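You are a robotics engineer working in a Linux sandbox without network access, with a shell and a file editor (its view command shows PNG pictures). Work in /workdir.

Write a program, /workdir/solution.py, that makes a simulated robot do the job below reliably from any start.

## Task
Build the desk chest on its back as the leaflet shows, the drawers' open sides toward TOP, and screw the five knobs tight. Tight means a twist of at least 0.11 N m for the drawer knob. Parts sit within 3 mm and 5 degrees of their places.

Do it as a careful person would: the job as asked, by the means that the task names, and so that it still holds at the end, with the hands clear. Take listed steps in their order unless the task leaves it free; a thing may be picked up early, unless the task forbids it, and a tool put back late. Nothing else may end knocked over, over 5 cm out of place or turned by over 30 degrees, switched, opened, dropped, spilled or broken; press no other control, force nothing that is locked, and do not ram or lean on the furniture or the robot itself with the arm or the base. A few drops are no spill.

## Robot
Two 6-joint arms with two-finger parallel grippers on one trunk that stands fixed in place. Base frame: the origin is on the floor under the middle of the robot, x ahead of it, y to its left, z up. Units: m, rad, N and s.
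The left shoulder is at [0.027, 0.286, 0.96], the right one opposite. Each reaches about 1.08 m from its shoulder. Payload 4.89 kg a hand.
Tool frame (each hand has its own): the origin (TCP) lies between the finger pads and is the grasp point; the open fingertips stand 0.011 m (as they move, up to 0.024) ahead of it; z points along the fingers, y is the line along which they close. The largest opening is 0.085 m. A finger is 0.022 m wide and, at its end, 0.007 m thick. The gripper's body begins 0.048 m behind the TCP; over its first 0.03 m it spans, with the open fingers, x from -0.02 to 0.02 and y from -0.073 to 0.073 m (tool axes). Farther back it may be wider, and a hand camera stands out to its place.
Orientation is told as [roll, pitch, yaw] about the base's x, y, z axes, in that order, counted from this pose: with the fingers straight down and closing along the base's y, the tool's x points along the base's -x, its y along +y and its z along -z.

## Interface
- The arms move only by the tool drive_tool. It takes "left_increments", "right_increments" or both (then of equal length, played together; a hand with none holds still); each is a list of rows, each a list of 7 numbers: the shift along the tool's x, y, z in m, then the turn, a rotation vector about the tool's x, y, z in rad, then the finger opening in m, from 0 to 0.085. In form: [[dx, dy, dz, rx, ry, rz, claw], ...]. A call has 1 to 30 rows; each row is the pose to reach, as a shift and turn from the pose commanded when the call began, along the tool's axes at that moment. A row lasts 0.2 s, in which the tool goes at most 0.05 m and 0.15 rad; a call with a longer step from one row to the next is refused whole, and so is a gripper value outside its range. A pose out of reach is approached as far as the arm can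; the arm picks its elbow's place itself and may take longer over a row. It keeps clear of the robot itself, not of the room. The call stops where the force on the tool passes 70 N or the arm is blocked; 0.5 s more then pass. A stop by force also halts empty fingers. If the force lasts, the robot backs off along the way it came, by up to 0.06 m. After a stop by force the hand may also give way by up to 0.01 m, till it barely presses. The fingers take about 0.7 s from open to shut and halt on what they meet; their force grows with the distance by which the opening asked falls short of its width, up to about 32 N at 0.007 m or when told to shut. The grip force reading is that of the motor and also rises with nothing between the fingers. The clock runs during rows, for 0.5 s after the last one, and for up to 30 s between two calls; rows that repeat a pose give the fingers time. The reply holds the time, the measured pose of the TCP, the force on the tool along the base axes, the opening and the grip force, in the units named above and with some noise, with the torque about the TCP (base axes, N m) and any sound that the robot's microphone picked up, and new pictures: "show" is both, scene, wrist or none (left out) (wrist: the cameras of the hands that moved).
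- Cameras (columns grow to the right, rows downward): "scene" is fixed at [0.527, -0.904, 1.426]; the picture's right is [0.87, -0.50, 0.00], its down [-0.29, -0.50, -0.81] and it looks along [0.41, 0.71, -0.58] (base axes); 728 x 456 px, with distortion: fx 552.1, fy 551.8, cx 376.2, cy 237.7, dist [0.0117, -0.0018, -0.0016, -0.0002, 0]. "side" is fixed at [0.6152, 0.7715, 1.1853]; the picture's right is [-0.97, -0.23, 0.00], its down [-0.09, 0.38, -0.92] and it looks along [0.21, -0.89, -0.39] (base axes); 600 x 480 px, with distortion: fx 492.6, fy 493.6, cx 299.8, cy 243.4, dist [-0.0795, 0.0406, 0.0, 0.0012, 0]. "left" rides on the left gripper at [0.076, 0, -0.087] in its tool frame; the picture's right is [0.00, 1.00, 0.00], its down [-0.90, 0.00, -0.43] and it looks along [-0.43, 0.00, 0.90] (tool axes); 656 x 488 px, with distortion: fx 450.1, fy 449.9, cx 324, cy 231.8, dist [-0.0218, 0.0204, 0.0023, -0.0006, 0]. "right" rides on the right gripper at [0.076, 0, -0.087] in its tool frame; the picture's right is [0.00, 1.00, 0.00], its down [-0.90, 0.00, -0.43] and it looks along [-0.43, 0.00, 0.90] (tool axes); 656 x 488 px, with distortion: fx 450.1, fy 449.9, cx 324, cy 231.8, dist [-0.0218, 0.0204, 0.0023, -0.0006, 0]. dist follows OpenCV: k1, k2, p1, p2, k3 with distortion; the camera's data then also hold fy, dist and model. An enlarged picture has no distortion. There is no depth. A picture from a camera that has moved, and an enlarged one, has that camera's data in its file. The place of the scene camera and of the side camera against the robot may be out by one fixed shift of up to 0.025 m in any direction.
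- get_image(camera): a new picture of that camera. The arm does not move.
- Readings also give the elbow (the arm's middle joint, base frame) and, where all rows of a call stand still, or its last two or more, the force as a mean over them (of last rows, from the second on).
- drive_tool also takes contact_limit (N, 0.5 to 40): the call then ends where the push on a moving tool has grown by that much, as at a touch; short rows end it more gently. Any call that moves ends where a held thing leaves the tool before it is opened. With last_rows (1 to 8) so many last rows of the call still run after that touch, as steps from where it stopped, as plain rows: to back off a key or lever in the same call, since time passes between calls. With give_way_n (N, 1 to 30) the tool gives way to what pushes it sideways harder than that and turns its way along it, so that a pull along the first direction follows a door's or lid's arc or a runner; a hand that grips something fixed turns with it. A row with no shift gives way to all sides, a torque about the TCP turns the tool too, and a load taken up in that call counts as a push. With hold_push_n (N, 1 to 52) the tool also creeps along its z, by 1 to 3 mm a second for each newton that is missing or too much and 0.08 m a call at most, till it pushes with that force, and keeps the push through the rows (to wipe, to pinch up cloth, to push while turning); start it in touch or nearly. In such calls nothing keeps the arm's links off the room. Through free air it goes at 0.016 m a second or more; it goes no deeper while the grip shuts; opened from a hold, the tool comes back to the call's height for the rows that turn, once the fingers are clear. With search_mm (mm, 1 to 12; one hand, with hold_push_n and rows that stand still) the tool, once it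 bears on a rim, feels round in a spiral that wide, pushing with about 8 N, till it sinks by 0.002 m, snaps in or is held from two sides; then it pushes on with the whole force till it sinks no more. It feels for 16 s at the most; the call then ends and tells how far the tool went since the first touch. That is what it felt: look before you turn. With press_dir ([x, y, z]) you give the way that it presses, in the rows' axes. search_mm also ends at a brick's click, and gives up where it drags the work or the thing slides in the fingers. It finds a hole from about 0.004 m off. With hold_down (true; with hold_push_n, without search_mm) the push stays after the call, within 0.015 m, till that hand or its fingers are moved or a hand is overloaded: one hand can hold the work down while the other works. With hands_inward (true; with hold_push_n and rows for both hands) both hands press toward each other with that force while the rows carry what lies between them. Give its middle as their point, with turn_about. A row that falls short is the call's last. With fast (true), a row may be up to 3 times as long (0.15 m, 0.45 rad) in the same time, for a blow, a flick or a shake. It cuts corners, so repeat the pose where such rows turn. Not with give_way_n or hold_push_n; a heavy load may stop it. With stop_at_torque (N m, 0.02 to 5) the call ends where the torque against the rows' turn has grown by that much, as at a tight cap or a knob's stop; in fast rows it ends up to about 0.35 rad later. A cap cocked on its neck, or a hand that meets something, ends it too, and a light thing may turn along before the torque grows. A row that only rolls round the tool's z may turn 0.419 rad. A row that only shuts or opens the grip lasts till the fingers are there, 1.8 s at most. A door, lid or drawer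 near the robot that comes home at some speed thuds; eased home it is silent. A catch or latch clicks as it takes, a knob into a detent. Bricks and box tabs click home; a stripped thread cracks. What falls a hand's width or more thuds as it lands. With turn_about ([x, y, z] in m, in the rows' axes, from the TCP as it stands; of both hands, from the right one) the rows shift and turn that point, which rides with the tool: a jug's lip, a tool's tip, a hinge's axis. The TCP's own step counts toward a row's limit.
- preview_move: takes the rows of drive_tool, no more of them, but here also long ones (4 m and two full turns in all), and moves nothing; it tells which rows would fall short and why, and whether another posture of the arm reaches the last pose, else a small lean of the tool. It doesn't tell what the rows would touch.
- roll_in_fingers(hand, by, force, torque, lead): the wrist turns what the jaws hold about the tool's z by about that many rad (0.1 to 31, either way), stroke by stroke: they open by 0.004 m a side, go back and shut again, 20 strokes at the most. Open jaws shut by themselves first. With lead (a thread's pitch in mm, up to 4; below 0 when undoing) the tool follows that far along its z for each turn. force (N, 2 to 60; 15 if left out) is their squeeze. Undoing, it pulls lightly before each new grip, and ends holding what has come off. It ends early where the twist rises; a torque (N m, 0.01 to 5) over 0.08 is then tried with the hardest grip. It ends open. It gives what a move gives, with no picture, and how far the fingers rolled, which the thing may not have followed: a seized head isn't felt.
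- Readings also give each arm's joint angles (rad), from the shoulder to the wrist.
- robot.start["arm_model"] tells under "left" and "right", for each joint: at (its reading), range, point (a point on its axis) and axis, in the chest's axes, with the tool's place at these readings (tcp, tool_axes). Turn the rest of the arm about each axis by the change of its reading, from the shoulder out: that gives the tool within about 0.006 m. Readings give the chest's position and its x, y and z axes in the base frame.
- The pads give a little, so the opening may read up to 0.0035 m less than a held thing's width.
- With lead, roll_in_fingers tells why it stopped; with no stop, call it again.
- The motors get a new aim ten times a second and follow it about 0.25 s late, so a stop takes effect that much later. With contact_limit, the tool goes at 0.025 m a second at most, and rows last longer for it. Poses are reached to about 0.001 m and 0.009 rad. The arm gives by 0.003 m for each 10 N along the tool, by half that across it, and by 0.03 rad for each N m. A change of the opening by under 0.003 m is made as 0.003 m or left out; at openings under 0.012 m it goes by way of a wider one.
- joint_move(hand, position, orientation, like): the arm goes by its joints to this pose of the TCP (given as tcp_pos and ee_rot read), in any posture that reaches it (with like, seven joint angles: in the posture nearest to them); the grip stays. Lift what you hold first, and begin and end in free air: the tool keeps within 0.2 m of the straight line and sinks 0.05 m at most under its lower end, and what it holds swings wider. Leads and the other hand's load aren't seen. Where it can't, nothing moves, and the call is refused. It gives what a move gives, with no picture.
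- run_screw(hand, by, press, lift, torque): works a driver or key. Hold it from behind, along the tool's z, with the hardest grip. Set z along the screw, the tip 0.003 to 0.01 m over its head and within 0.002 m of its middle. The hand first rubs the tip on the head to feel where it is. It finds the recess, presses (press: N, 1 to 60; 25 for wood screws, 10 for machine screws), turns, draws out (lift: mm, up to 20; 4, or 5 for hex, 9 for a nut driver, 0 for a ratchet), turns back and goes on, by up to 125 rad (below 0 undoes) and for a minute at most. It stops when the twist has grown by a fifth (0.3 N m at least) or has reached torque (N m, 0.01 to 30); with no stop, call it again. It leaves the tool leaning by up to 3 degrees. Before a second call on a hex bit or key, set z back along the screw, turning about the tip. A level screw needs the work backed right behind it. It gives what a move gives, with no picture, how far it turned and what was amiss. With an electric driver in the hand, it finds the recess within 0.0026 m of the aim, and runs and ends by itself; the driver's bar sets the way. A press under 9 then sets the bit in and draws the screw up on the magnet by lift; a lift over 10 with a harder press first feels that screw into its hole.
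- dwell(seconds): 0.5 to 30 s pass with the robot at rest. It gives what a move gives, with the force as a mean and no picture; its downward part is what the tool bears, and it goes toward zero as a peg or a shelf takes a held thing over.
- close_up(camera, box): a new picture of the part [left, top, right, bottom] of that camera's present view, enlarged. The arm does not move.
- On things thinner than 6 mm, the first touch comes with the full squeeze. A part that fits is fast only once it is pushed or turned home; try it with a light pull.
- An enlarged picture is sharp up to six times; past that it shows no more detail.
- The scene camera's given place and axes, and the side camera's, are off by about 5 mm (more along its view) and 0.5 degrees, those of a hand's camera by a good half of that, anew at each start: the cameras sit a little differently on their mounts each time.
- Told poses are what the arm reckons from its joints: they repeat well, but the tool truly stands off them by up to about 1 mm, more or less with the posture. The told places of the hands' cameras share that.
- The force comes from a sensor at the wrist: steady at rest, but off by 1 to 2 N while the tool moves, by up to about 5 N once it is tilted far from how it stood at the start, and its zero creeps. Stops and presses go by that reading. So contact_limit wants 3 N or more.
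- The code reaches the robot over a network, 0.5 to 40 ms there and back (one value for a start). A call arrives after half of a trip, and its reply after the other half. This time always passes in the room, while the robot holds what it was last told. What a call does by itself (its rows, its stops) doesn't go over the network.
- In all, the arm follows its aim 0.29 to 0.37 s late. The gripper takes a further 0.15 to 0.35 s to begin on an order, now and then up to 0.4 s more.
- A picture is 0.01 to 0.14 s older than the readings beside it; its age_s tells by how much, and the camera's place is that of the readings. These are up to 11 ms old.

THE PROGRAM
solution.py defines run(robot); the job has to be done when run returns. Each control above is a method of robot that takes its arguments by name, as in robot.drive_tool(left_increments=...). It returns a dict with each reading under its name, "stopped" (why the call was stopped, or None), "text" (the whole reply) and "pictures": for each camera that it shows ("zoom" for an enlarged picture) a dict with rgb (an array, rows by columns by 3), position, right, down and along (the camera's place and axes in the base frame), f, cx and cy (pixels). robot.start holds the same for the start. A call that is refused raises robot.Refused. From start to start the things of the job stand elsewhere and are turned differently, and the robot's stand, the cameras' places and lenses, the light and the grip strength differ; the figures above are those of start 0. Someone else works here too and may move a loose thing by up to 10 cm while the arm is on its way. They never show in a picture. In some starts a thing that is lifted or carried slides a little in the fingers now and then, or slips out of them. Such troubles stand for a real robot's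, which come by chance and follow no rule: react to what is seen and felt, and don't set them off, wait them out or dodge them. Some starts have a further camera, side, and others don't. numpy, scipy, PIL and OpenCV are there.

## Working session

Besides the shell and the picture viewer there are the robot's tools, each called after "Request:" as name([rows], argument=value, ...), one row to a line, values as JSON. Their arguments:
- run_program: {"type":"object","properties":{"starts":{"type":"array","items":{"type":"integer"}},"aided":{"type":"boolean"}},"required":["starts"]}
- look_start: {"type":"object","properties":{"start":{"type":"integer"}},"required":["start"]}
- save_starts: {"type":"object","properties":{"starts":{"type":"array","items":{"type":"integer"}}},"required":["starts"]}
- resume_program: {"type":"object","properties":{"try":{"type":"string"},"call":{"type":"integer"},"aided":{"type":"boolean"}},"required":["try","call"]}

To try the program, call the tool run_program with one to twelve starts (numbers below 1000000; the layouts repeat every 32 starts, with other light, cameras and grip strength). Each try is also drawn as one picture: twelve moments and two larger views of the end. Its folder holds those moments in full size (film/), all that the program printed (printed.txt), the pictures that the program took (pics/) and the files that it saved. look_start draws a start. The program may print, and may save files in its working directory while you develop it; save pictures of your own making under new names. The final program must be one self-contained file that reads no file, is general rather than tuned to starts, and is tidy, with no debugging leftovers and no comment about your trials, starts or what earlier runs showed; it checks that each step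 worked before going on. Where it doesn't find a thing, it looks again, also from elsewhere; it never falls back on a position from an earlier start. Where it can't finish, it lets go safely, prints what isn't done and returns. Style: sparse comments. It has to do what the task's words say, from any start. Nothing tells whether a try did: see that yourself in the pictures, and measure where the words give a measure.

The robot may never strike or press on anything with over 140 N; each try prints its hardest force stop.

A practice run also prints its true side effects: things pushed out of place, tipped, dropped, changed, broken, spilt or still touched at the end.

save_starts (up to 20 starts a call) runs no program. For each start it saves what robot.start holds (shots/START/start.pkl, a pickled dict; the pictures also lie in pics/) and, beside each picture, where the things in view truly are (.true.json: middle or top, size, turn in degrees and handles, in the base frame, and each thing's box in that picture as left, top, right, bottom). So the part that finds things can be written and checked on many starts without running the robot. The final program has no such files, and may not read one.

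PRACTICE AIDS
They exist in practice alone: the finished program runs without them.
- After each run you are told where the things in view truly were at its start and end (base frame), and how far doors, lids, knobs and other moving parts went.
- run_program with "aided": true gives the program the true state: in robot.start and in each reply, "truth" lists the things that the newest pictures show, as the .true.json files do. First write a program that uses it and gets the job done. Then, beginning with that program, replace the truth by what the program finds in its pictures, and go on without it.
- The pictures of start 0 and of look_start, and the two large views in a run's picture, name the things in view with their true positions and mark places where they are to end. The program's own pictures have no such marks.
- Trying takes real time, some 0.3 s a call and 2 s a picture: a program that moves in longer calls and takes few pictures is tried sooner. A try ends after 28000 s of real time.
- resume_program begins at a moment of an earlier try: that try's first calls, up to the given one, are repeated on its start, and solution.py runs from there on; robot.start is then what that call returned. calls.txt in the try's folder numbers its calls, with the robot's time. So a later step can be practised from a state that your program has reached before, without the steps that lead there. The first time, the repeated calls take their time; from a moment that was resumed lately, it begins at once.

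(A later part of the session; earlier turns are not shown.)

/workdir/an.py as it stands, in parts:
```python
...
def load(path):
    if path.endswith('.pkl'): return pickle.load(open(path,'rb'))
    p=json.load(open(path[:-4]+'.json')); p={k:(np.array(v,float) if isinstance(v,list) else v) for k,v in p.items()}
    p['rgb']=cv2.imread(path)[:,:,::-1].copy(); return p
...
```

```bash
cd /workdir; cat v1/src/e_drawers.py v1/src/f_knobs.py v1/src/x3.py
```

```text
# ---------------------------------------------------------------- the drawers

CELLS = [Drawer(length, upright((x, y, RIM), -PI / 2)) for length, x, y in (
    (WIDE, 0.026, 0.061), (WIDE, 0.026, -0.061), (SMALL, -0.037, 0.081), (SMALL, -0.037, 0), (SMALL, -0.037, -0.081))]
BITE = 0.016  # how far the fingertips reach down a drawer's sides
Hold = namedtuple("Hold", "cost pose width opening")


def lowest_corner(pitch, gap):
    """Where the lowest corner of the pads lies from the TCP of a tool that is pitched so."""
    return carry(tool((0, 0, 0), 0, pitch), (-0.011 * np.sign(pitch), 0, fingertip(gap)))


def body_holds(length):
    spans = [(0, DRAWER_DEPTH, 0.074), (PI, DRAWER_DEPTH, 0.074)]
    if length == SMALL:
        spans += [(PI / 2, SMALL, OPEN), (-PI / 2, SMALL, OPEN)]
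    for (yaw, width, opening), pitch in itertools.product(spans, np.arange(-6, 10) / 10):
        corner = lowest_corner(pitch, width)
        for offset in (0, 0.02, -0.02) if length == WIDE else (0,):
            pose = upright((0, 0, 0), yaw) @ tool((offset - corner[0] * abs(pitch), 0, -BITE - corner[2]), 0, pitch)
            yield Hold(pitch ** 2 + 15 * abs(offset) + 0.2 * (width == SMALL), pose, width, opening)


def stud_holds():
    for yaw, pitch in itertools.product(np.arange(0, 2 * PI, PI / 18), np.arange(4, 12) / 10):
        for signed in (pitch, -pitch):
            ahead = -np.sign(signed) * 0.0025 * (1 / math.tan(pitch) - math.tan(pitch))
            pose = tool((-ahead, 0, 0.001) - lowest_corner(signed, 0.006), 0, signed)
            yield Hold(2 + pitch ** 2 + 0.2 * (signed < 0), upright((0, 0, 0), yaw) @ pose, 0.006, 0.024)


def strain(arm, T, gap, boxes, lift=True):
    """What it costs the arm to work at T for want of reach and room; None if it cannot."""
    poses = [T, shifted(T, z=CRUISE - T[2, 3])] if lift else [T]
    if not arm.reaches(*poses):
        return None
    room = arm.room(T, gap, boxes)
    if room < 0.002:
        return None
    return 0.004 / min(arm.posture(pose)[0] for pose in poses) + 0.002 / room


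class Drawers:
    def __init__(self, bench):
        self.bench = bench

    def ways_in(self, length):
        """Every arm, hold and free cell with which a drawer of that length can be put in, and the cost."""
        boxes, ways = self.bench.boxes(), []
        free = [cell for cell in CELLS if cell.length == length and not self.bench.is_filled(cell)]
        for (rank, cell), arm, hold in itertools.product(enumerate(free), self.bench.arms, body_holds(length)):
            cost = strain(arm, shifted(cell.pose @ hold.pose, z=BITE + 0.012), hold.width + 0.008, boxes)
            if cost is not None:
                ways.append((cost + hold.cost + 0.3 * rank, arm, hold, cell))
        return sorted(ways, key=lambda way: way[0])

    def best_way_in(self, drawer, ways, boxes):
        best = None
        for cost, arm, hold, cell in ways:
            if best and cost > best[0]:
                break
            extra = strain(arm, drawer.pose @ hold.pose, hold.opening, boxes)
            if extra is not None and (not best or cost + extra < best[0]):
                best = cost + extra, arm, hold, cell
        return best

    def best_detour(self, drawer, ways, boxes):
        """An arm, a hold and a free spot on the bench from which the drawer can go in."""
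        takes = [(cost + hold.cost, arm, hold) for arm in self.bench.arms for hold in (*body_holds(drawer.length), *stud_holds())
                 if (cost := strain(arm, drawer.pose @ hold.pose, hold.opening, boxes)) is not None]
        spots = []
        for x, y in itertools.product(np.arange(-0.19, 0.03, 0.03), np.arange(-0.5, 0.12, 0.04)):
            room = clearance(np.array([(x, y, z, 0) for z in (0.02, 0.08)]), boxes)
            if room > drawer.length / 2 + 0.03:
                spots.append((0.02 / (room - drawer.length / 2) + 0.5 * norm((x, y) - drawer.pose[:2, 3]), x, y))
        places = []
        for (cost, x, y), yaw in itertools.product(sorted(spots)[:25], np.arange(0, 2 * PI, PI / 4)):
            place = Drawer(drawer.length, upright((x, y, DRAWER_TOP), yaw))
            way = self.best_way_in(place, ways[:40], boxes)
            if way:
                places.append((cost + way[0], place))
        for _, arm, hold in sorted(takes, key=lambda take: take[0])[:30]:
            for _, place in sorted(places, key=lambda pair: pair[0]):
                cost = strain(arm, place.pose @ hold.pose, hold.opening, boxes)
                if cost is not None and cost < 0.4:
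                    return arm, hold, place
        return None

    def study(self, drawer):
        """The drawer from close by, its open side toward its -y; None if it is no longer there."""
        bench, views, votes = self.bench, [], 0
        arm = bench.nearer(drawer.pose[:3, 3])
        boxes = bench.boxes(drawer)
        ahead = arm.heading(drawer.pose[:3, 3])
        across = ahead + wrap(2 * (turn_of(drawer.pose)[2] + PI / 2 - ahead)) / 2
        first = np.clip(across - ahead, -0.9, 0.9)
        for swing, dip in ((first, 0.9), (first - math.copysign(1.0, first), 1.1), (first, 0.7), (1.2, 0.8), (-1.2, 0.8)):
            views.append(arm.look_at(shifted(drawer.pose, z=-0.01)[:3, 3], 0.26, ahead + swing, dip))
            if len(views) < 2:
                continue
            found = [new for new in find_drawers(views[-2:], drawer.pose[:3, 3], 0.09)
                     if new.length == drawer.length and norm(new.pose[:3, 3] - drawer.pose[:3, 3]) < 0.02]
            if not found:
                return None
            votes = sum(open_side_votes(view, found[0], boxes) for view in views + bench.views_of(drawer))
            if abs(votes) >= 2:
                return Drawer(drawer.length, found[0].pose @ upright((0, 0, 0), 0 if votes > 0 else PI))
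        raise Trouble("the open side of a drawer is not to be seen")

    def take(self, arm, drawer, hold):
        """Grips the drawer after a last look; gives the tool's pose in the drawer's frame."""
        self.bench.clear_for(arm)
        arm.travel(shifted(drawer.pose @ hold.pose, z=0.04), claw=hold.opening, hold=2)
        pose, share = fit_outline([arm.look()], drawer_edges(drawer.length), drawer.pose, (0.004, 0.004, 0, 0, 0, 0.06))
        self.bench.note('take', share, pose, drawer.pose)
        if share < 0.4:
            raise Trouble("the drawer is no longer where it was")
        if hold.width < DRAWER_DEPTH:
            arm.move(shifted(pose @ hold.pose, z=0.012))
            arm.rest()
            arm.move(shifted(pose @ hold.pose, z=-0.006), step=0.002, contact_limit=4)
            pose[2, 3] += np.clip(arm.pose[2, 3] + 0.0016 - (pose @ hold.pose)[2, 3], -0.003, 0.003)
            arm.move(shifted(pose @ hold.pose, z=0.003))
        taken = inv(pose) @ close_on(arm, pose @ hold.pose, hold.opening, hold.width)
        arm.move(shifted(arm.goal, z=0.02), step=0.005)
        return aligned(taken, hold.pose)

    def move_aside(self, drawer, arm, hold, place):
        held = self.take(arm, drawer, hold)
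        down = place.pose @ held
        arm.travel(shifted(down, z=0.03))
        self.bench.held_note(arm, drawer, held)
        arm.move(shifted(down, z=-0.006), step=0.004, contact_limit=4)
        arm.move(shifted(down, z=arm.pose[2, 3] - down[2, 3]))
        arm.grip(hold.opening)
        arm.move(shifted(arm.goal, z=0.04))

    def put_in(self, drawer, arm, hold, cell):
        held = self.take(arm, drawer, hold)
        seat = cell.pose @ held
        arm.travel(shifted(seat, z=DRAWER_TOP + 0.015))
        self.bench.held_note(arm, drawer, held)
        for x, y in NUDGES:
            if enter(arm, shifted(seat, x, y), DRAWER_TOP, drawer.length / 2):
                break
        else:
            raise Trouble("a drawer does not go in")
        left = slide(arm, shifted(seat, x, y, BITE + 0.003), 0)
        arm.grip(hold.width + 0.008)
        arm.move(shifted(arm.goal, z=0.04))
        self.bench.filled.append(cell)
        self.bench.drawer_done(arm, cell, (x, y), left)

    def fit_next(self):
        bench = self.bench
        ways = {length: self.ways_in(length) for length in {drawer.length for drawer in bench.drawers}}
        order = sorted(bench.drawers, key=lambda drawer: norm(drawer.pose[:2, 3] - bench.right.base[:2]))
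        for rough in order:
            drawer = self.study(rough)
            if drawer is None:
                raise Trouble("a drawer is no longer where it was")
            boxes = bench.boxes(rough)
            way = self.best_way_in(drawer, ways[drawer.length], boxes)
            bench.note('way', drawer, way)
            if way and way[0] < 2.5:
                self.put_in(drawer, *way[1:])
                bench.drawers = [other for other in bench.drawers if other is not rough]
                return
            detour = self.best_detour(drawer, ways[drawer.length], boxes)
            bench.note('detour', detour)
            if detour:
                self.move_aside(drawer, *detour)
                bench.drawers = [detour[2] if other is rough else other for other in bench.drawers]
                return
        raise Trouble("no drawer can be taken")


# ---------------------------------------------------------------- the knobs

KNOB_WIDTH, LEAD = 0.023, 0.001
LOOSE = 0.033  # opening with which the fingers swing round the knob
TIGHT = 0.19  # N m, well over the 0.11 asked for, as the wrist's reading is noisy


def knob_hold(yaw, pitch):
    return tool((0, 0, 0.015), yaw, pitch) @ frame((0, 0, 0.006 - fingertip(KNOB_WIDTH)))


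def find_stud(view, front, within=0.004):
    """The foot of a grey stud near that point of a drawer's front, if one shows."""
    step = 0.00025
    grid = level_grid(front + (0, 0, STUD / 2), within + 0.009, step)
    if not view.sees(grid[::8, ::8]).all():
        return None
    rgb = view.colours(grid)
    warmth = (rgb[..., 0] - rgb[..., 2]) / (rgb[..., 0] + rgb[..., 2] + 10)
    sight = front - view.pose[:3, 3]
    lean, at = sight[:2] / sight[2] * STUD / 2, level_grid((0, 0, 0), 0.009, step)[..., :2]
    radius = norm(at - np.clip(at @ lean / (lean @ lean + 1e-12), -1, 1)[..., None] * lean, axis=-1)
    stud, ring = radius < 0.0029, (radius > 0.0031) & (radius < 0.005)
    scores = cv2.filter2D(warmth, -1, (ring / ring.sum() - stud / stud.sum()).astype(np.float32))
    scores[norm((grid - front)[..., :2], axis=-1) > within] = 0
    return grid[np.unravel_index(scores.argmax(), scores.shape)] - (0, 0, STUD / 2) if scores.max() > 0.1 else None


class Knobs:
    def __init__(self, bench):
        self.bench = bench

    def sweep(self, arm, seat, pitch, boxes):
        """The widest range of yaws through which the hand can turn a knob that sits there."""
        yaws = arm.heading(seat[:3, 3]) + np.arange(-2.7, 2.71, 0.15)
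        free = [arm.reaches(*(shifted(seat @ knob_hold(yaw, pitch), z=z) for z in (0, 0.03)), spare=0.01)
                and arm.room(seat @ knob_hold(yaw, pitch), LOOSE, boxes) > 0.002 for yaw in yaws]
        runs = [list(run) for ok, run in itertools.groupby(range(len(yaws)), free.__getitem__) if ok]
        run = max(runs, key=len, default=[0])
        return yaws[run[0]], yaws[run[-1]]

    def plan(self, knob, cell):
        boxes, best = self.bench.boxes(knob), None
        seat = upright(cell.pose[:3, 3])
        for arm, pitch in itertools.product(self.bench.arms, np.arange(0, -0.81, -0.1)):
            low, high = self.sweep(arm, seat, pitch, boxes)
            if high - low < 1.2:
                continue
            ahead = arm.heading(knob[:3, 3])
            for yaw in ahead + np.arange(-2.4, 2.41, 0.2):
                cost = strain(arm, upright(knob[:3, 3]) @ knob_hold(yaw, pitch), 0.04, boxes)
                if cost is not None:
                    cost += pitch ** 2 + 1.5 / (high - low) + 0.02 * abs(yaw - ahead)
                    if not best or cost < best[0]:
                        best = cost, arm, pitch, yaw, (low, high)
        return best

    def take(self, arm, knob, yaw, pitch):
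        T = upright(knob[:3, 3]) @ knob_hold(yaw, pitch)
        arm.travel(shifted(T, z=0.045), claw=0.044, hold=2)
        pose, share = fit_outline([arm.look()], KNOB_EDGES, upright(knob[:3, 3]), (0.006, 0.006, 0, 0, 0, 0))
        self.bench.note('knob take', share, pose, knob)
        if share < 0.5:
            raise Trouble("the knob is no longer where it was")
        pose = pose @ upright((0, 0, 0), yaw)
        taken = inv(pose) @ close_on(arm, pose @ knob_hold(0, pitch), 0.044, KNOB_WIDTH)
        arm.move(shifted(arm.goal, z=0.02), step=0.005)
        return aligned(taken, knob_hold(0, pitch))

    def locate_stud(self, arm, cell):
        middle, found = cell.pose[:3, 3], []
        for swing in (-0.5, 0.5, 0, 1, -1):
            stud = find_stud(arm.look_at(middle, 0.22, arm.heading(middle) + swing, 1.15), middle)
            found += [] if stud is None else [stud]
            if len(found) >= 2:
                self.bench.note('stud', (np.array(found) - middle)[:, :2].ravel() * 1000)
                return np.mean(found, 0)
        raise Trouble("a drawer's stud is not to be seen")

    def set_on(self, arm, stud, held):
        """Feels the drawer's front with the knob, then lowers it until it sinks over the stud. Gives the hold."""
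        beside = shifted(stud, y=-0.017)
        arm.move(shifted(beside, z=STUD + 0.012) @ held, shifted(beside, z=0.007) @ held, step=0.01)
        if not arm.move(shifted(beside, z=-0.008) @ held, step=0.002, contact_limit=5):
            raise Trouble("the knob does not touch the drawer")
        drop = (arm.pose @ inv(held))[2, 3] - stud[2, 3]
        held = shifted(held, z=drop)
        arm.move(shifted(beside, z=STUD + 0.012) @ held, shifted(stud, z=STUD + 0.012) @ held, step=0.01, hold=2)
        view = arm.look()
        knob = arm.pose @ inv(held)
        seen, share = fit_outline([view], KNOB_EDGES, knob, (0.004, 0, 0, 0, 0, 0))
        self.bench.note('in hand', drop * 1000, share, (inv(knob) @ seen)[:3, 3] * 1000)
        if share > 0.5:
            held = inv(seen) @ arm.pose
        for x, y in NUDGES * 0.8:
            top = shifted(stud, x, y, STUD)
            arm.settle(shifted(top, z=0.004) @ held)
            arm.move(shifted(top, z=-0.0045) @ held, step=0.0012, hold=3)
            knob = arm.pose @ inv(held)
            self.bench.note('set', x, y, (knob[:3, 3] - top[:3, 3]) * 1000)
            if knob[2, 3] < top[2, 3] - 0.0015:
                return held
            arm.move(shifted(top, z=0.005) @ held)
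        raise Trouble("a knob does not find its stud")

    def twist(self, arm):
        """The torque about the upright, as a mean of several readings."""
        readings = []
        for _ in range(3):
            arm.rest(3)
            readings.append(arm.moment[2])
        return np.mean(readings)

    def tighten(self, arm, pose_at, yaw):
        """With the fingers round the seated knob, turns it in small steps until it bears enough torque."""
        free = self.twist(arm)
        arm.grip(0)
        for step in range(1, 16):
            arm.drive([pose_at(yaw - 0.035 * step)] * 3)
            self.bench.note('step', step, abs(arm.moment[2] - free))
            if abs(arm.moment[2] - free) > TIGHT + 0.02 and abs(self.twist(arm) - free) > TIGHT:
                return True
        return False

    def screw(self, arm, held, pitch, sweep, front):
        """Turns the knob down stroke by stroke, and tight."""
        low, high = sweep
        x, y, start = (arm.pose @ inv(held))[:3, 3]
        hold, turn = held, 0.0

        def pose_at(yaw, ahead=0.0):
            return upright((x, y, max(front, start - (turn + ahead) * LEAD / 2 / PI) - 0.001), yaw) @ hold

        def yaw_now():
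            return (low + high) / 2 + wrap(tool_angles(arm.pose)[0] - (low + high) / 2)

        def arc(start, end, swing):
            return np.linspace(start, end, 2 + int(abs(end - start) / swing))[1:]

        for _ in range(45):
            first = yaw_now()
            yaws = arc(first, low, 0.14 if turn + first - low < 33 else 0.1)
            stopped = arm.drive([pose_at(yaw, first - yaw) for yaw in yaws], stop_at_torque=0.18)
            turn += first - yaw_now()
            hold = knob_hold(0, pitch)
            back = [arm.goal] + [shifted(pose_at(yaw), z=0.001) for yaw in arc(yaw_now(), high, 0.3)]
            arm.drive(back + back[-1:] * 3, claw=[LOOSE] * (len(back) + 2) + [LOOSE if stopped else 0], fast=True)
            self.bench.note('stroke', turn, stopped)
            if stopped and self.tighten(arm, pose_at, high):
                return turn
            if abs(arm.gap - KNOB_WIDTH) > 0.003 or turn > 55:
                break
        raise Trouble("a knob does not get tight")

    def fit(self, cell):
        bench = self.bench
        plans = [(plan, knob) for knob in bench.knobs if (plan := self.plan(knob, cell))]
        if not plans:
            raise Trouble("no knob is in reach")
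        (_, arm, pitch, yaw, sweep), knob = min(plans, key=lambda pair: pair[0][0])
        bench.note('knob plan', arm.name, pitch, yaw, sweep)
        bench.clear_for(arm)
        arm.claw = OPEN
        stud = upright(self.locate_stud(arm, cell), sweep[1])
        held = self.take(arm, knob, yaw, pitch)
        bench.knobs = [other for other in bench.knobs if other is not knob]
        arm.travel(shifted(stud @ held, z=STUD + 0.015))
        bench.held_knob(arm, held)
        held = self.set_on(arm, stud, held)
        result = self.screw(arm, held, pitch, sweep, stud[2, 3])
        arm.grip(LOOSE)
        arm.move(shifted(arm.goal, z=0.03))
        bench.screwed.append(stud)
        bench.knob_done(arm, cell, result)

def nearest(arm, c, name=''):
    c = carry(arm.station, c); T = [t for t in TRUTH[0] or [] if name in t['name']]
    if not T: return ''
    t = min(T, key=lambda t: norm(np.array(t['centre']) - c))
    return '%s yaw %s tilt %s' % (((np.array(t['centre']) - c) * 1000).round(1), t['yaw'], t['tilt'])
def over(self, part, arm, hold):
    TAG[0] = 'over'; arm.look()
    L('OVER', part.name, arm.name, 'hold', hold[:3, 3], tool_angles(hold).round(2), 'truth-belief', nearest(arm, carry(arm.pose @ inv(hold), (0, 0, -part.kind.height / 2))))
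def done(self, part, arm, off, left):
    TAG[0] = 'in'; c = seated(part)[:3, 3]
    arm.look_at(c, 0.27, arm.heading(c) * (1 if part.kind is not BOARD else 0.3), 0.9)
    L('DONE', part.name, arm.name, np.array(off) * 1000, 'left %.1f' % (left * 1000), nearest(arm, c - (0, 0, part.kind.height / 2)))
def short(x):
    if isinstance(x, np.ndarray) and x.shape == (4, 4): return 'T%s%s' % (x[:3, 3].round(4), (tool_angles(x) if x[2, 2] < 0.5 and x[2, 2] != 1 else turn_of(x)).round(2))
    if isinstance(x, tuple): return '(' + ' '.join(map(short, x)) + ')'
    if isinstance(x, Arm): return x.name
    if isinstance(x, float): return '%.3f' % x
    return str(x)
def note(self, *a): L('NOTE', *map(short, a))
def held_note(self, arm, drawer, held):
    TAG[0] = 'held'; v = arm.look(); P = arm.pose @ inv(held)
    L('HELD drawer', short(held), 'truth-belief', nearest(arm, carry(P, (0, 0, -0.038)), 'drawer'), 'belief yaw %.1f' % np.degrees(turn_of(P)[2]))
    pickle.dump(P, open(v.name + '.P', 'wb')); TAG[0] = 'dr'
def held_knob(self, arm, held):
    TAG[0] = 'heldk'; v = arm.look(); P = arm.pose @ inv(held)
    L('HELD knob', short(held), 'truth-belief', nearest(arm, carry(P, (0, 0, 0.0115)), 'knob'))
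    pickle.dump(P, open(v.name + '.P', 'wb')); TAG[0] = 'kn'
def drawer_done(self, arm, cell, off, left):
    self.seated_drawer(arm, cell)
    L('DONE drawer', arm.name, np.array(off) * 1000, 'left %.1f' % (left * 1000), nearest(arm, cell.pose[:3, 3] - (0, 0, 0.038), 'drawer'))
def knob_done(self, arm, cell, result): L('DONE knob', arm.name, result)
for f in (over, done, note, held_note, held_knob, drawer_done, knob_done): setattr(Bench, f.__name__, f)
def state(b, name):
    L('STATE', name, 'call', CALLS[0])
    pickle.dump([(a.station, a.mount, a.aim, a.claw) for a in b.arms], open('state_%s.pkl' % name, 'wb'))
def run(robot):
    robot = Spy(robot)
    try: job(robot)
    except Exception as e:
        import traceback; L('FAIL', traceback.format_exc()[-500:]); print('FAIL', e)
        r = robot.get_image(camera='scene'); cv2.imwrite('fail.png', r['pictures']['scene']['rgb'][:, :, ::-1]); L(r.get('truth'))
def job(robot):
    b = Bench(robot)
    if robot.start['time'] > 1:
        for a, st in zip(b.arms, RESUME[1]): a.station, a.mount, a.aim, a.claw = [np.array(v) for v in st[:3]] + [st[3]]
        b.parts = {part: seated(part) for part in PARTS}
        if RESUME[0] == 'drawers': b.filled = list(CELLS)
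    else:
        for arm in b.arms:
            TAG[0] = 'cal'; b.clear_for(arm); locate_station(arm)
        TAG[0] = 'sur'; b.survey()
        L('FOUND', len(b.drawers), len(b.knobs))
        for part in PARTS:
            L('PART', part.name)
            Carcass(b).fit(part)
        state(b, 'carcass')
    if not b.filled:
        TAG[0] = 'sur'; b.survey(); TAG[0] = 'dr'
        L('FOUND', len(b.drawers), len(b.knobs))
        for k in range(14):
            if len(b.filled) == 5: break
            L('PART drawer')
            Drawers(b).fit_next()
        state(b, 'drawers')
    TAG[0] = 'sur'; b.survey(); TAG[0] = 'kn'
    L('FOUND', len(b.drawers), len(b.knobs))
    for cell in CELLS:
        L('PART knob')
        Knobs(b).fit(cell)
    for a in b.arms: a.park()
```

View /workdir/start0/pics/000_scene.png

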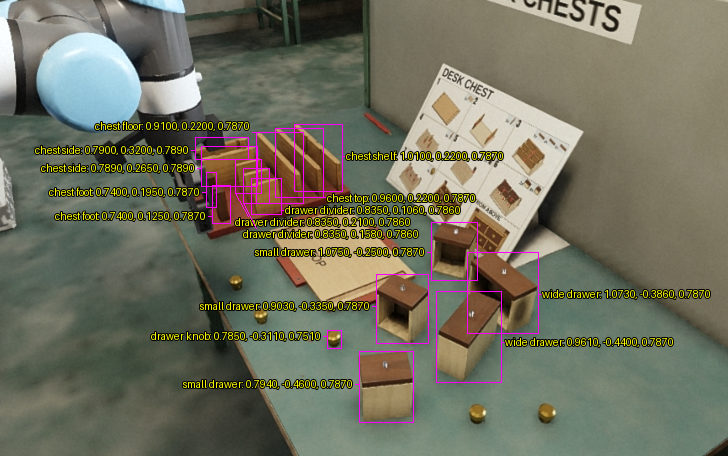

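```bash
cd /workdir; cat v1/src/c_loose.py; cat v1/src/x5.py; cat rs.sh rv.sh; python3 -c "
import pickle;s=pickle.load(open('shots/0/start.pkl','rb'));m=s['arm_model']
for k in ('left','right'):
    print(k,{a:b for a,b in m[k].items() if a!='joints'} if isinstance(m[k],dict) else '')
    for j in m[k]['joints']: print(j)
"; ls runs | tail -5; du -sh runs; df -h . | tail -1
```

```text
# ---------------------------------------------------------------- finding drawers and knobs

DRAWER_TOP, DRAWER_DEPTH, SMALL, WIDE, STUD = 0.085, 0.050, 0.070, 0.110, 0.009
KNOB_EDGES = np.concatenate([polygon_edges(circle(0.0079), 0.0233), polygon_edges(circle(0.0115), 0.0192),
                             polygon_edges(circle(0.0115), 0.011, -1)])


class Drawer(namedtuple("Drawer", "length pose")):
    """The pose is the middle of the front, with x along it."""

    @property
    def boxes(self):
        return [Box(shifted(self.pose, z=-DRAWER_TOP / 2), np.array([self.length, DRAWER_DEPTH, DRAWER_TOP]) / 2),
                Box(self.pose, np.array([0.003, 0.003, STUD]))]


def drawer_edges(length):
    outline = rectangle(length, DRAWER_DEPTH)
    return np.concatenate([polygon_edges(outline, 0), polygon_edges(outline, -0.0097, -1)])


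def knob_box(T):
    return Box(shifted(T, z=0.0115), np.full(3, 0.0115))


def merged(views, grid, feature):
    """The mean of a feature over the views, at points of a level plane, and where any view saw it."""
    seen = [view.sees(grid) for view in views]
    total = sum(feature(view.colours(grid)) * mask for view, mask in zip(views, seen))
    return (total / np.maximum(sum(seen), 1)).astype(np.float32), sum(seen) > 0


def peaks(scores, grid, least, apart):
    scores = scores.copy()
    while scores.max() > least:
        at = np.unravel_index(scores.argmax(), scores.shape)
        yield at
        scores[norm(grid - grid[at], axis=-1) < apart] = least


def find_drawers(views, centre, reach):
    """The drawers that stand on the bench, by their brown fronts."""
    step = 0.002
    grid = level_grid((*centre[:2], DRAWER_TOP - 0.002), reach, step)
    brown, seen = merged(views, grid, lambda rgb: np.clip(brownness(rgb) / 0.08, -0.2, 1))
    kinds = list(itertools.product((SMALL, WIDE), np.arange(0, PI, PI / 36)))
    scores = []
    for length, yaw in kinds:
        x, y, _ = abs(np.moveaxis(carry(upright((0, 0, 0), -yaw), level_grid((0, 0, 0), 0.075, step)), -1, 0))
        beyond = np.maximum(x - length / 2, y - DRAWER_DEPTH / 2)
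        rim, ends, flanks = (beyond > -0.010) & (beyond < -0.001), x > length / 2, y > DRAWER_DEPTH / 2
        ring = (beyond > 0.003) & (beyond < 0.011)
        parts = [(0.5, beyond < 0), (0.5, rim), (-0.5, ring & ends), (-0.5, ring & flanks)]
        scores.append(cv2.filter2D(brown, -1, sum(weight * mask / mask.sum() for weight, mask in parts)))
    drawers = []
    for at in peaks(np.max(scores, 0) * seen, grid, 0.3, 0.05):
        length, yaw = kinds[np.argmax([score[at] for score in scores])]
        start = upright((*grid[at][:2], DRAWER_TOP), yaw)
        T, share = fit_outline(views, drawer_edges(length), start, (0.005, 0.005, 0, 0, 0, 0.12))
        if share > 0.6 and stud_shows(views, T) > 0.04:
            drawers.append(Drawer(length, T))
    return drawers


def stud_shows(views, T):
    """How much greyer the middle of a drawer's front is than the wood round it."""
    contrasts = []
    for view in views:
        grid = carry(T, level_grid((0, 0, 0.004), 0.014, 0.001))
        if view.sees(grid).all():
            red, radius = redness(view.colours(grid)), norm(grid - grid[14, 14], axis=-1)
            contrasts.append(np.median(red[radius > 0.01]) - red[radius < 0.0025].mean())
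    return np.median(contrasts) if contrasts else 0.0


def open_side_votes(view, drawer, boxes):
    """1 if the view shows that the drawer is open toward its -y, -1 if toward its +y, else 0."""
    eye = carry(inv(drawer.pose), view.pose[:3, 3])
    side, half = np.sign(eye[1]), drawer.length / 2
    middle, under = np.linspace(-1, 1, 15) * (half - 0.012), np.linspace(-0.022, -0.014, 5)
    patches = [(middle, under), (middle, (-0.004, -0.005, -0.006)),
               ((half - 0.002, half - 0.003), under), ((0.002 - half, 0.003 - half), under)]
    grids = [carry(drawer.pose, np.stack(np.meshgrid(x, side * DRAWER_DEPTH / 2, z), -1)[0]) for x, z in patches]
    if abs(eye[1]) < 0.3 * norm(eye) or not all(view.sees(grid).all() for grid in grids):
        return 0
    if blocks(boxes, view.pose[:3, 3], grids[0][::2, ::4]):
        return 0
    inside, front, *rims = (math.log(np.median(view.colours(grid)[..., 1]) + 5) for grid in grids)
    if inside - min(rims) < -0.3 and inside - front < 0.75:
        return -side
    return side if inside - min(rims) > -0.12 and inside - front > 0.8 else 0


def find_knobs(views, centre, reach):
    """Poses of the brass knobs that stand on the bench."""
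    step = 0.0015
    grid = level_grid((*centre[:2], 0.017), reach, step)
    brass, seen = merged(views, grid, lambda rgb: np.clip(np.maximum((yellowness(rgb) - 0.12) / 0.25,
                                                                     (rgb[..., 1] - 235) / 15), 0, 1))
    radius = norm(level_grid((0, 0, 0), 0.024, step), axis=-1)
    head, ring = radius < 0.011, (radius > 0.015) & (radius < 0.023)
    scores = cv2.filter2D(brass, -1, head / head.sum() - ring / ring.sum())
    knobs = []
    for at in peaks(scores * seen, grid, 0.3, 0.022):
        T, share = fit_outline(views, KNOB_EDGES, upright((*grid[at][:2], 0)), (0.004, 0.004, 0, 0, 0, 0))
        if share > 0.55 and scores[at] > 0.45:
            knobs.append(T)
    return knobs

def run(robot):
    robot = Spy(robot); b = Bench(robot)
    for a, st in zip(b.arms, FRAMES): a.station, a.mount = map(np.array, st)
    arm = b.left; arm.claw = OPEN
    P = upright((0.023, 0.319, 0.030), PI / 2)
    E = polygon_edges(rectangle(0.233, 0.085), 0)
    def see():
        vs = [arm.look_at(P[:3, 3], 0.33, s, 1.2) for s in (-0.4, 0.4)]
        T, share = fit_outline(vs, E, P, (0.008, 0.008, 0, 0, 0, 0.06))
        L('SEE', T[:3, 3], turn_of(T), share, [t for t in TRUTH[0] if 'shelf' in t['name']]); return T
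    for trial, (push, yawerr) in enumerate(((0.002, 0), (0.002, 0.02))):
        P = see()
        H = P @ upright((0.03, 0, 0), PI + yawerr)
        def at(y, depth, roll):   # y: finger A's pad beyond the edge; A at the tool's -y
            T = H @ tool((0, y, 0.011 - depth))
            return turned(T, H[:3, 0] * roll, carry(T, (0, -0.0425, 0.011)))
        arm.travel(at(-0.003, -0.02, 0.08), 0.15)
        arm.move(at(-0.003, 0.004, 0.08), step=0.005, contact_limit=8)
        arm.move(at(push, 0.004, 0.08), step=0.001)
        arm.drive([at(push + 0.0002 * k, 0.004, 0.08 - 0.01 * k) for k in range(1, 9)] + [at(push + 0.0016, 0.004, 0)] * 2)
        for d in (0.007, 0.010): arm.move(at(push + 0.0016, d, 0), step=0.001, hold=2)
        TAG[0] = 'pinch'; arm.look()
        arm.grip(0); arm.move(shifted(arm.goal, z=0.02), step=0.005, hold=2); arm.look()
        L([t for t in TRUTH[0] if 'shelf' in t['name']])
        arm.move(shifted(arm.goal, z=-0.02), step=0.005, contact_limit=5); arm.grip(OPEN); arm.move(shifted(arm.goal, z=0.03), step=0.003)
    for press in (0.002, 0.005):
        P = see(); L('DRAG', press)
        T = P @ tool((0, 0, 0.011), PI / 2 * 3)
        arm.travel(shifted(T, z=0.02), 0.15); arm.move(shifted(T, z=-0.004), step=0.002, contact_limit=4)
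        T = shifted(arm.goal, z=-press); arm.move(T, hold=2)
        arm.move(shifted(T, x=0.015), step=0.003)
        arm.move(turned(arm.goal, (0, 0, 0.15), arm.goal[:3, 3]), swing=0.03)
        arm.move(shifted(arm.goal, z=0.03))
    see()
#!/bin/bash
# rs.sh run state : appends the saved state to solution.py for resume_program
cd /workdir; python3 - "$1" "$2" <<'P'
import sys,pickle,numpy as np
st=pickle.load(open(f'runs/{sys.argv[1]}/state_{sys.argv[2]}.pkl','rb'))
open('solution.py','a').write('\nRESUME = %r\n'%((sys.argv[2],[[np.array(v).tolist() for v in a] for a in st]),))
P
#!/bin/bash
# rv.sh run : appends the arms' frames (from the run's last views) to solution.py
cd /workdir; python3 - "$1" <<'P'
import sys,pickle,glob,numpy as np
st=[pickle.load(open(sorted(glob.glob(f'runs/{sys.argv[1]}/*_{h}.pkl'))[-1],'rb')) for h in 'lr']
open('solution.py','a').write('\nFRAMES = %r\n'%[(d['station'].tolist(),d['mount'].tolist()) for d in st])
P
left {'at': [0.23806, 0.18483, 0.0, 1.62874, 1.8141, 1.57027, 0.23841], 'range': [[-2.96706, 2.96706], [-1.65806, 1.95477], [0.0, 0.0], [0.03491, 2.86234], [-1.15192, 4.76475], [-2.96706, 2.96706], [-3.05433, 3.05433]], 'point': [[0.06, 0.42, 0.0], [0.0275, 0.2859, 0.0], [0.0275, 0.2859, 0.0], [0.1342, 0.3948, 0.4178], [0.504, 0.3051, 0.3236], [0.4741, 0.1817, 0.3236], [0.5713, 0.158, 0.2236]], 'axis': [[0.0, 0.0, -1.0], [0.2357, 0.9718, 0.0], [0.0, 0.0, 0.0], [0.2357, 0.9718, 0.0], [-0.2357, -0.9718, 0.0], [0.9718, -0.2357, 0.0006], [-0.0004, 0.0006, 1.0]], 'slides': [False, False, False, False, False, False, False], 'tcp': [0.5714, 0.1579, 0.0816], 'tool_axes': [[-1.0, -0.0004, -0.0004], [-0.0004, 1.0, -0.0006], [0.0004, -0.0006, -1.0]]}
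026_start43
026_start45
026_start46
026_start47
027_start1
2.5G	runs
/dev/vda        252G  4.0G   78G   5% /Traceback (most recent call last):
  File "<string>", line 5, in <module>
    for j in m[k]['joints']: print(j)
             ~~~~^^^^^^^^^^
KeyError: 'joints'
```

```bash
cd /workdir; cat core0.py | sed -n 1,200p | grep -n "def ik" -A45 | head -80; grep -rh "preview" runs/*/printed.txt | head -5; cat runs/*/log.txt runs/*/*/log.txt 2>/dev/null | grep -o "\] g [0-9.]* m[0-9.-]* .\+" | sed 's/.* m[0-9.-]* //' | sed 's/[0-9.]\+/N/g' | sort | uniq -c | sort -rn | head -20
```

```text
10:def ik(hand,T):
11-    s=1 if hand=='left' else -1
12-    z=T[:3,2]; W=T[:3,3]-0.242*z-[0.06,0.42*s,0.96]
13-    rho=np.hypot(W[0],W[1]); phi=np.arctan2(W[1],W[0])-np.arcsin(-0.134*s/rho)
14-    u=np.array([np.cos(phi),np.sin(phi),0]); n=np.array([-u[1],u[0],0])
15-    a=np.cross(z,n); a/=np.linalg.norm(a)
16-    P=W-0.1*a; r,h=P@u,P[2]; d=np.hypot(r,h)
17-    q4=np.arccos(np.clip((d*d-0.425**2-0.392**2)/(2*0.425*0.392),-1,1))
18-    q2=np.arctan2(r,h)-np.arctan2(0.392*np.sin(q4),0.425+0.392*np.cos(q4))
19-    q5=q2+q4+np.arctan2(a[2],a@u)
20-    q6=np.arccos(np.clip(-s*(z@n),-1,1))
21-    q7=s*np.arctan2(T[:3,1]@a*-1,-(T[:3,0]@a))
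22-    return np.array([-s*phi,q2,0,q4,q5,q6,q7]),0.817-d
23-class Arm:
24-    def __init__(s,robot,hand):
25-        s.robot,s.hand=robot,hand; s.read(robot.start); s.cmd=s.T.copy(); s.claw=0.085
26-    def read(s,r):
27-        h=s.hand; s.r=r
28-        s.T=pose(r[h+'_tcp_pos'],rot(r[h+'_ee_rot'])); s.F=np.array(r[h+'_force']); s.M=np.array(r[h+'_moment'])
29-        s.gap=r[h+'_opening']; s.q=np.array(r[h+'_joint angles']); s.gf=r[h+'_grasp_force']
30-    def rows(s,Ts,claw=None,**kw):
31-        if claw is not None: s.claw=claw
32-        for i in range(0,len(Ts),30):
33-            inv=np.linalg.inv(s.cmd); D=[inv@T for T in Ts[i:i+30]]
34-            rows=[[round(float(v),4) for v in (*d[:3,3],*logr(d[:3,:3]),s.claw)] for d in D]
35-            r=s.robot.drive_tool(**{s.hand+'_increments':rows},**kw)
36-            s.read(r)
37-            if r['stopped']: s.cmd=s.T.copy(); return r
38-            s.cmd=s.cmd@pose(rows[-1][:3],rv(rows[-1][3:6]))
39-        return r
40-    def line(s,A,B,step=0.04,turn=0.13):
41-        w=logr(A[:3,:3].T@B[:3,:3]); d=B[:3,3]-A[:3,3]
42-        n=max(1,int(np.ceil(max(np.linalg.norm(d)/step,np.linalg.norm(w)/turn))))
43-        return [pose(A[:3,3]+d*t,A[:3,:3]@rv(w*t)) for t in np.arange(1,n+1)/n]
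44-    def move(s,*Ts,step=0.04,turn=0.13,hold=0,**kw):
45-        L=[];A=s.cmd
46-        for B in Ts: L+=s.line(A,B,step,turn); A=B
47-        return s.rows(L+[A]*hold,**kw)
48-    def settle(s,T,n=3):
49-        s.move(T)
50-        for _ in range(n):
51-            if np.linalg.norm(s.T[:3,3]-T[:3,3])<0.0008: break
52-            s.cmd[:3,3]=s.T[:3,3]; s.move(T)
53-    def err(s):
54-        return np.round(np.r_[s.T[:3,3]-s.cmd[:3,3],logr(s.T[:3,:3]@s.cmd[:3,:3].T)]*1000,1)
55-    def pic(s):
  10129  
    193 stopped in row N (right hand): the torque grew by the amount asked; the commanded pose is now the measured one stopped in row N (right hand): the torque grew by the amount asked; the commanded pose is now the measured one
     50 stopped in row N (left hand): the force on the tool changed by as much as was asked; the commanded pose now lies on the row's line, as far along as the tool got 
     45 stopped in row N (right hand): the force on the tool changed by as much as was asked; the commanded pose now lies on the row's line, as far along as the tool got 
     20  heard: thud
      4 stopped in row N (left hand): the torque grew by the amount asked; the commanded pose is now the measured one stopped in row N (left hand): the torque grew by the amount asked; the commanded pose is now the measured one
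      3 stopped in row N (left hand): the held thing left the tool; the commanded pose is now the measured one stopped in row N (left hand): the held thing left the tool; the commanded pose is now the measured one
      3 stopped in row N (left hand): the held thing left the tool; the commanded pose is now the measured one heard: thud | stopped in row N (left hand): the held thing left the tool; the commanded pose is now the measured one
      2  heard: thud, thud
      1 stopped in row N (right hand): the held thing left the tool; the commanded pose is now the measured one stopped in row N (right hand): the held thing left the tool; the commanded pose is now the measured one
      1 stopped in row N (right hand): the held thing left the tool; the commanded pose is now the measured one heard: thud | stopped in row N (right hand): the held thing left the tool; the commanded pose is now the measured one
```

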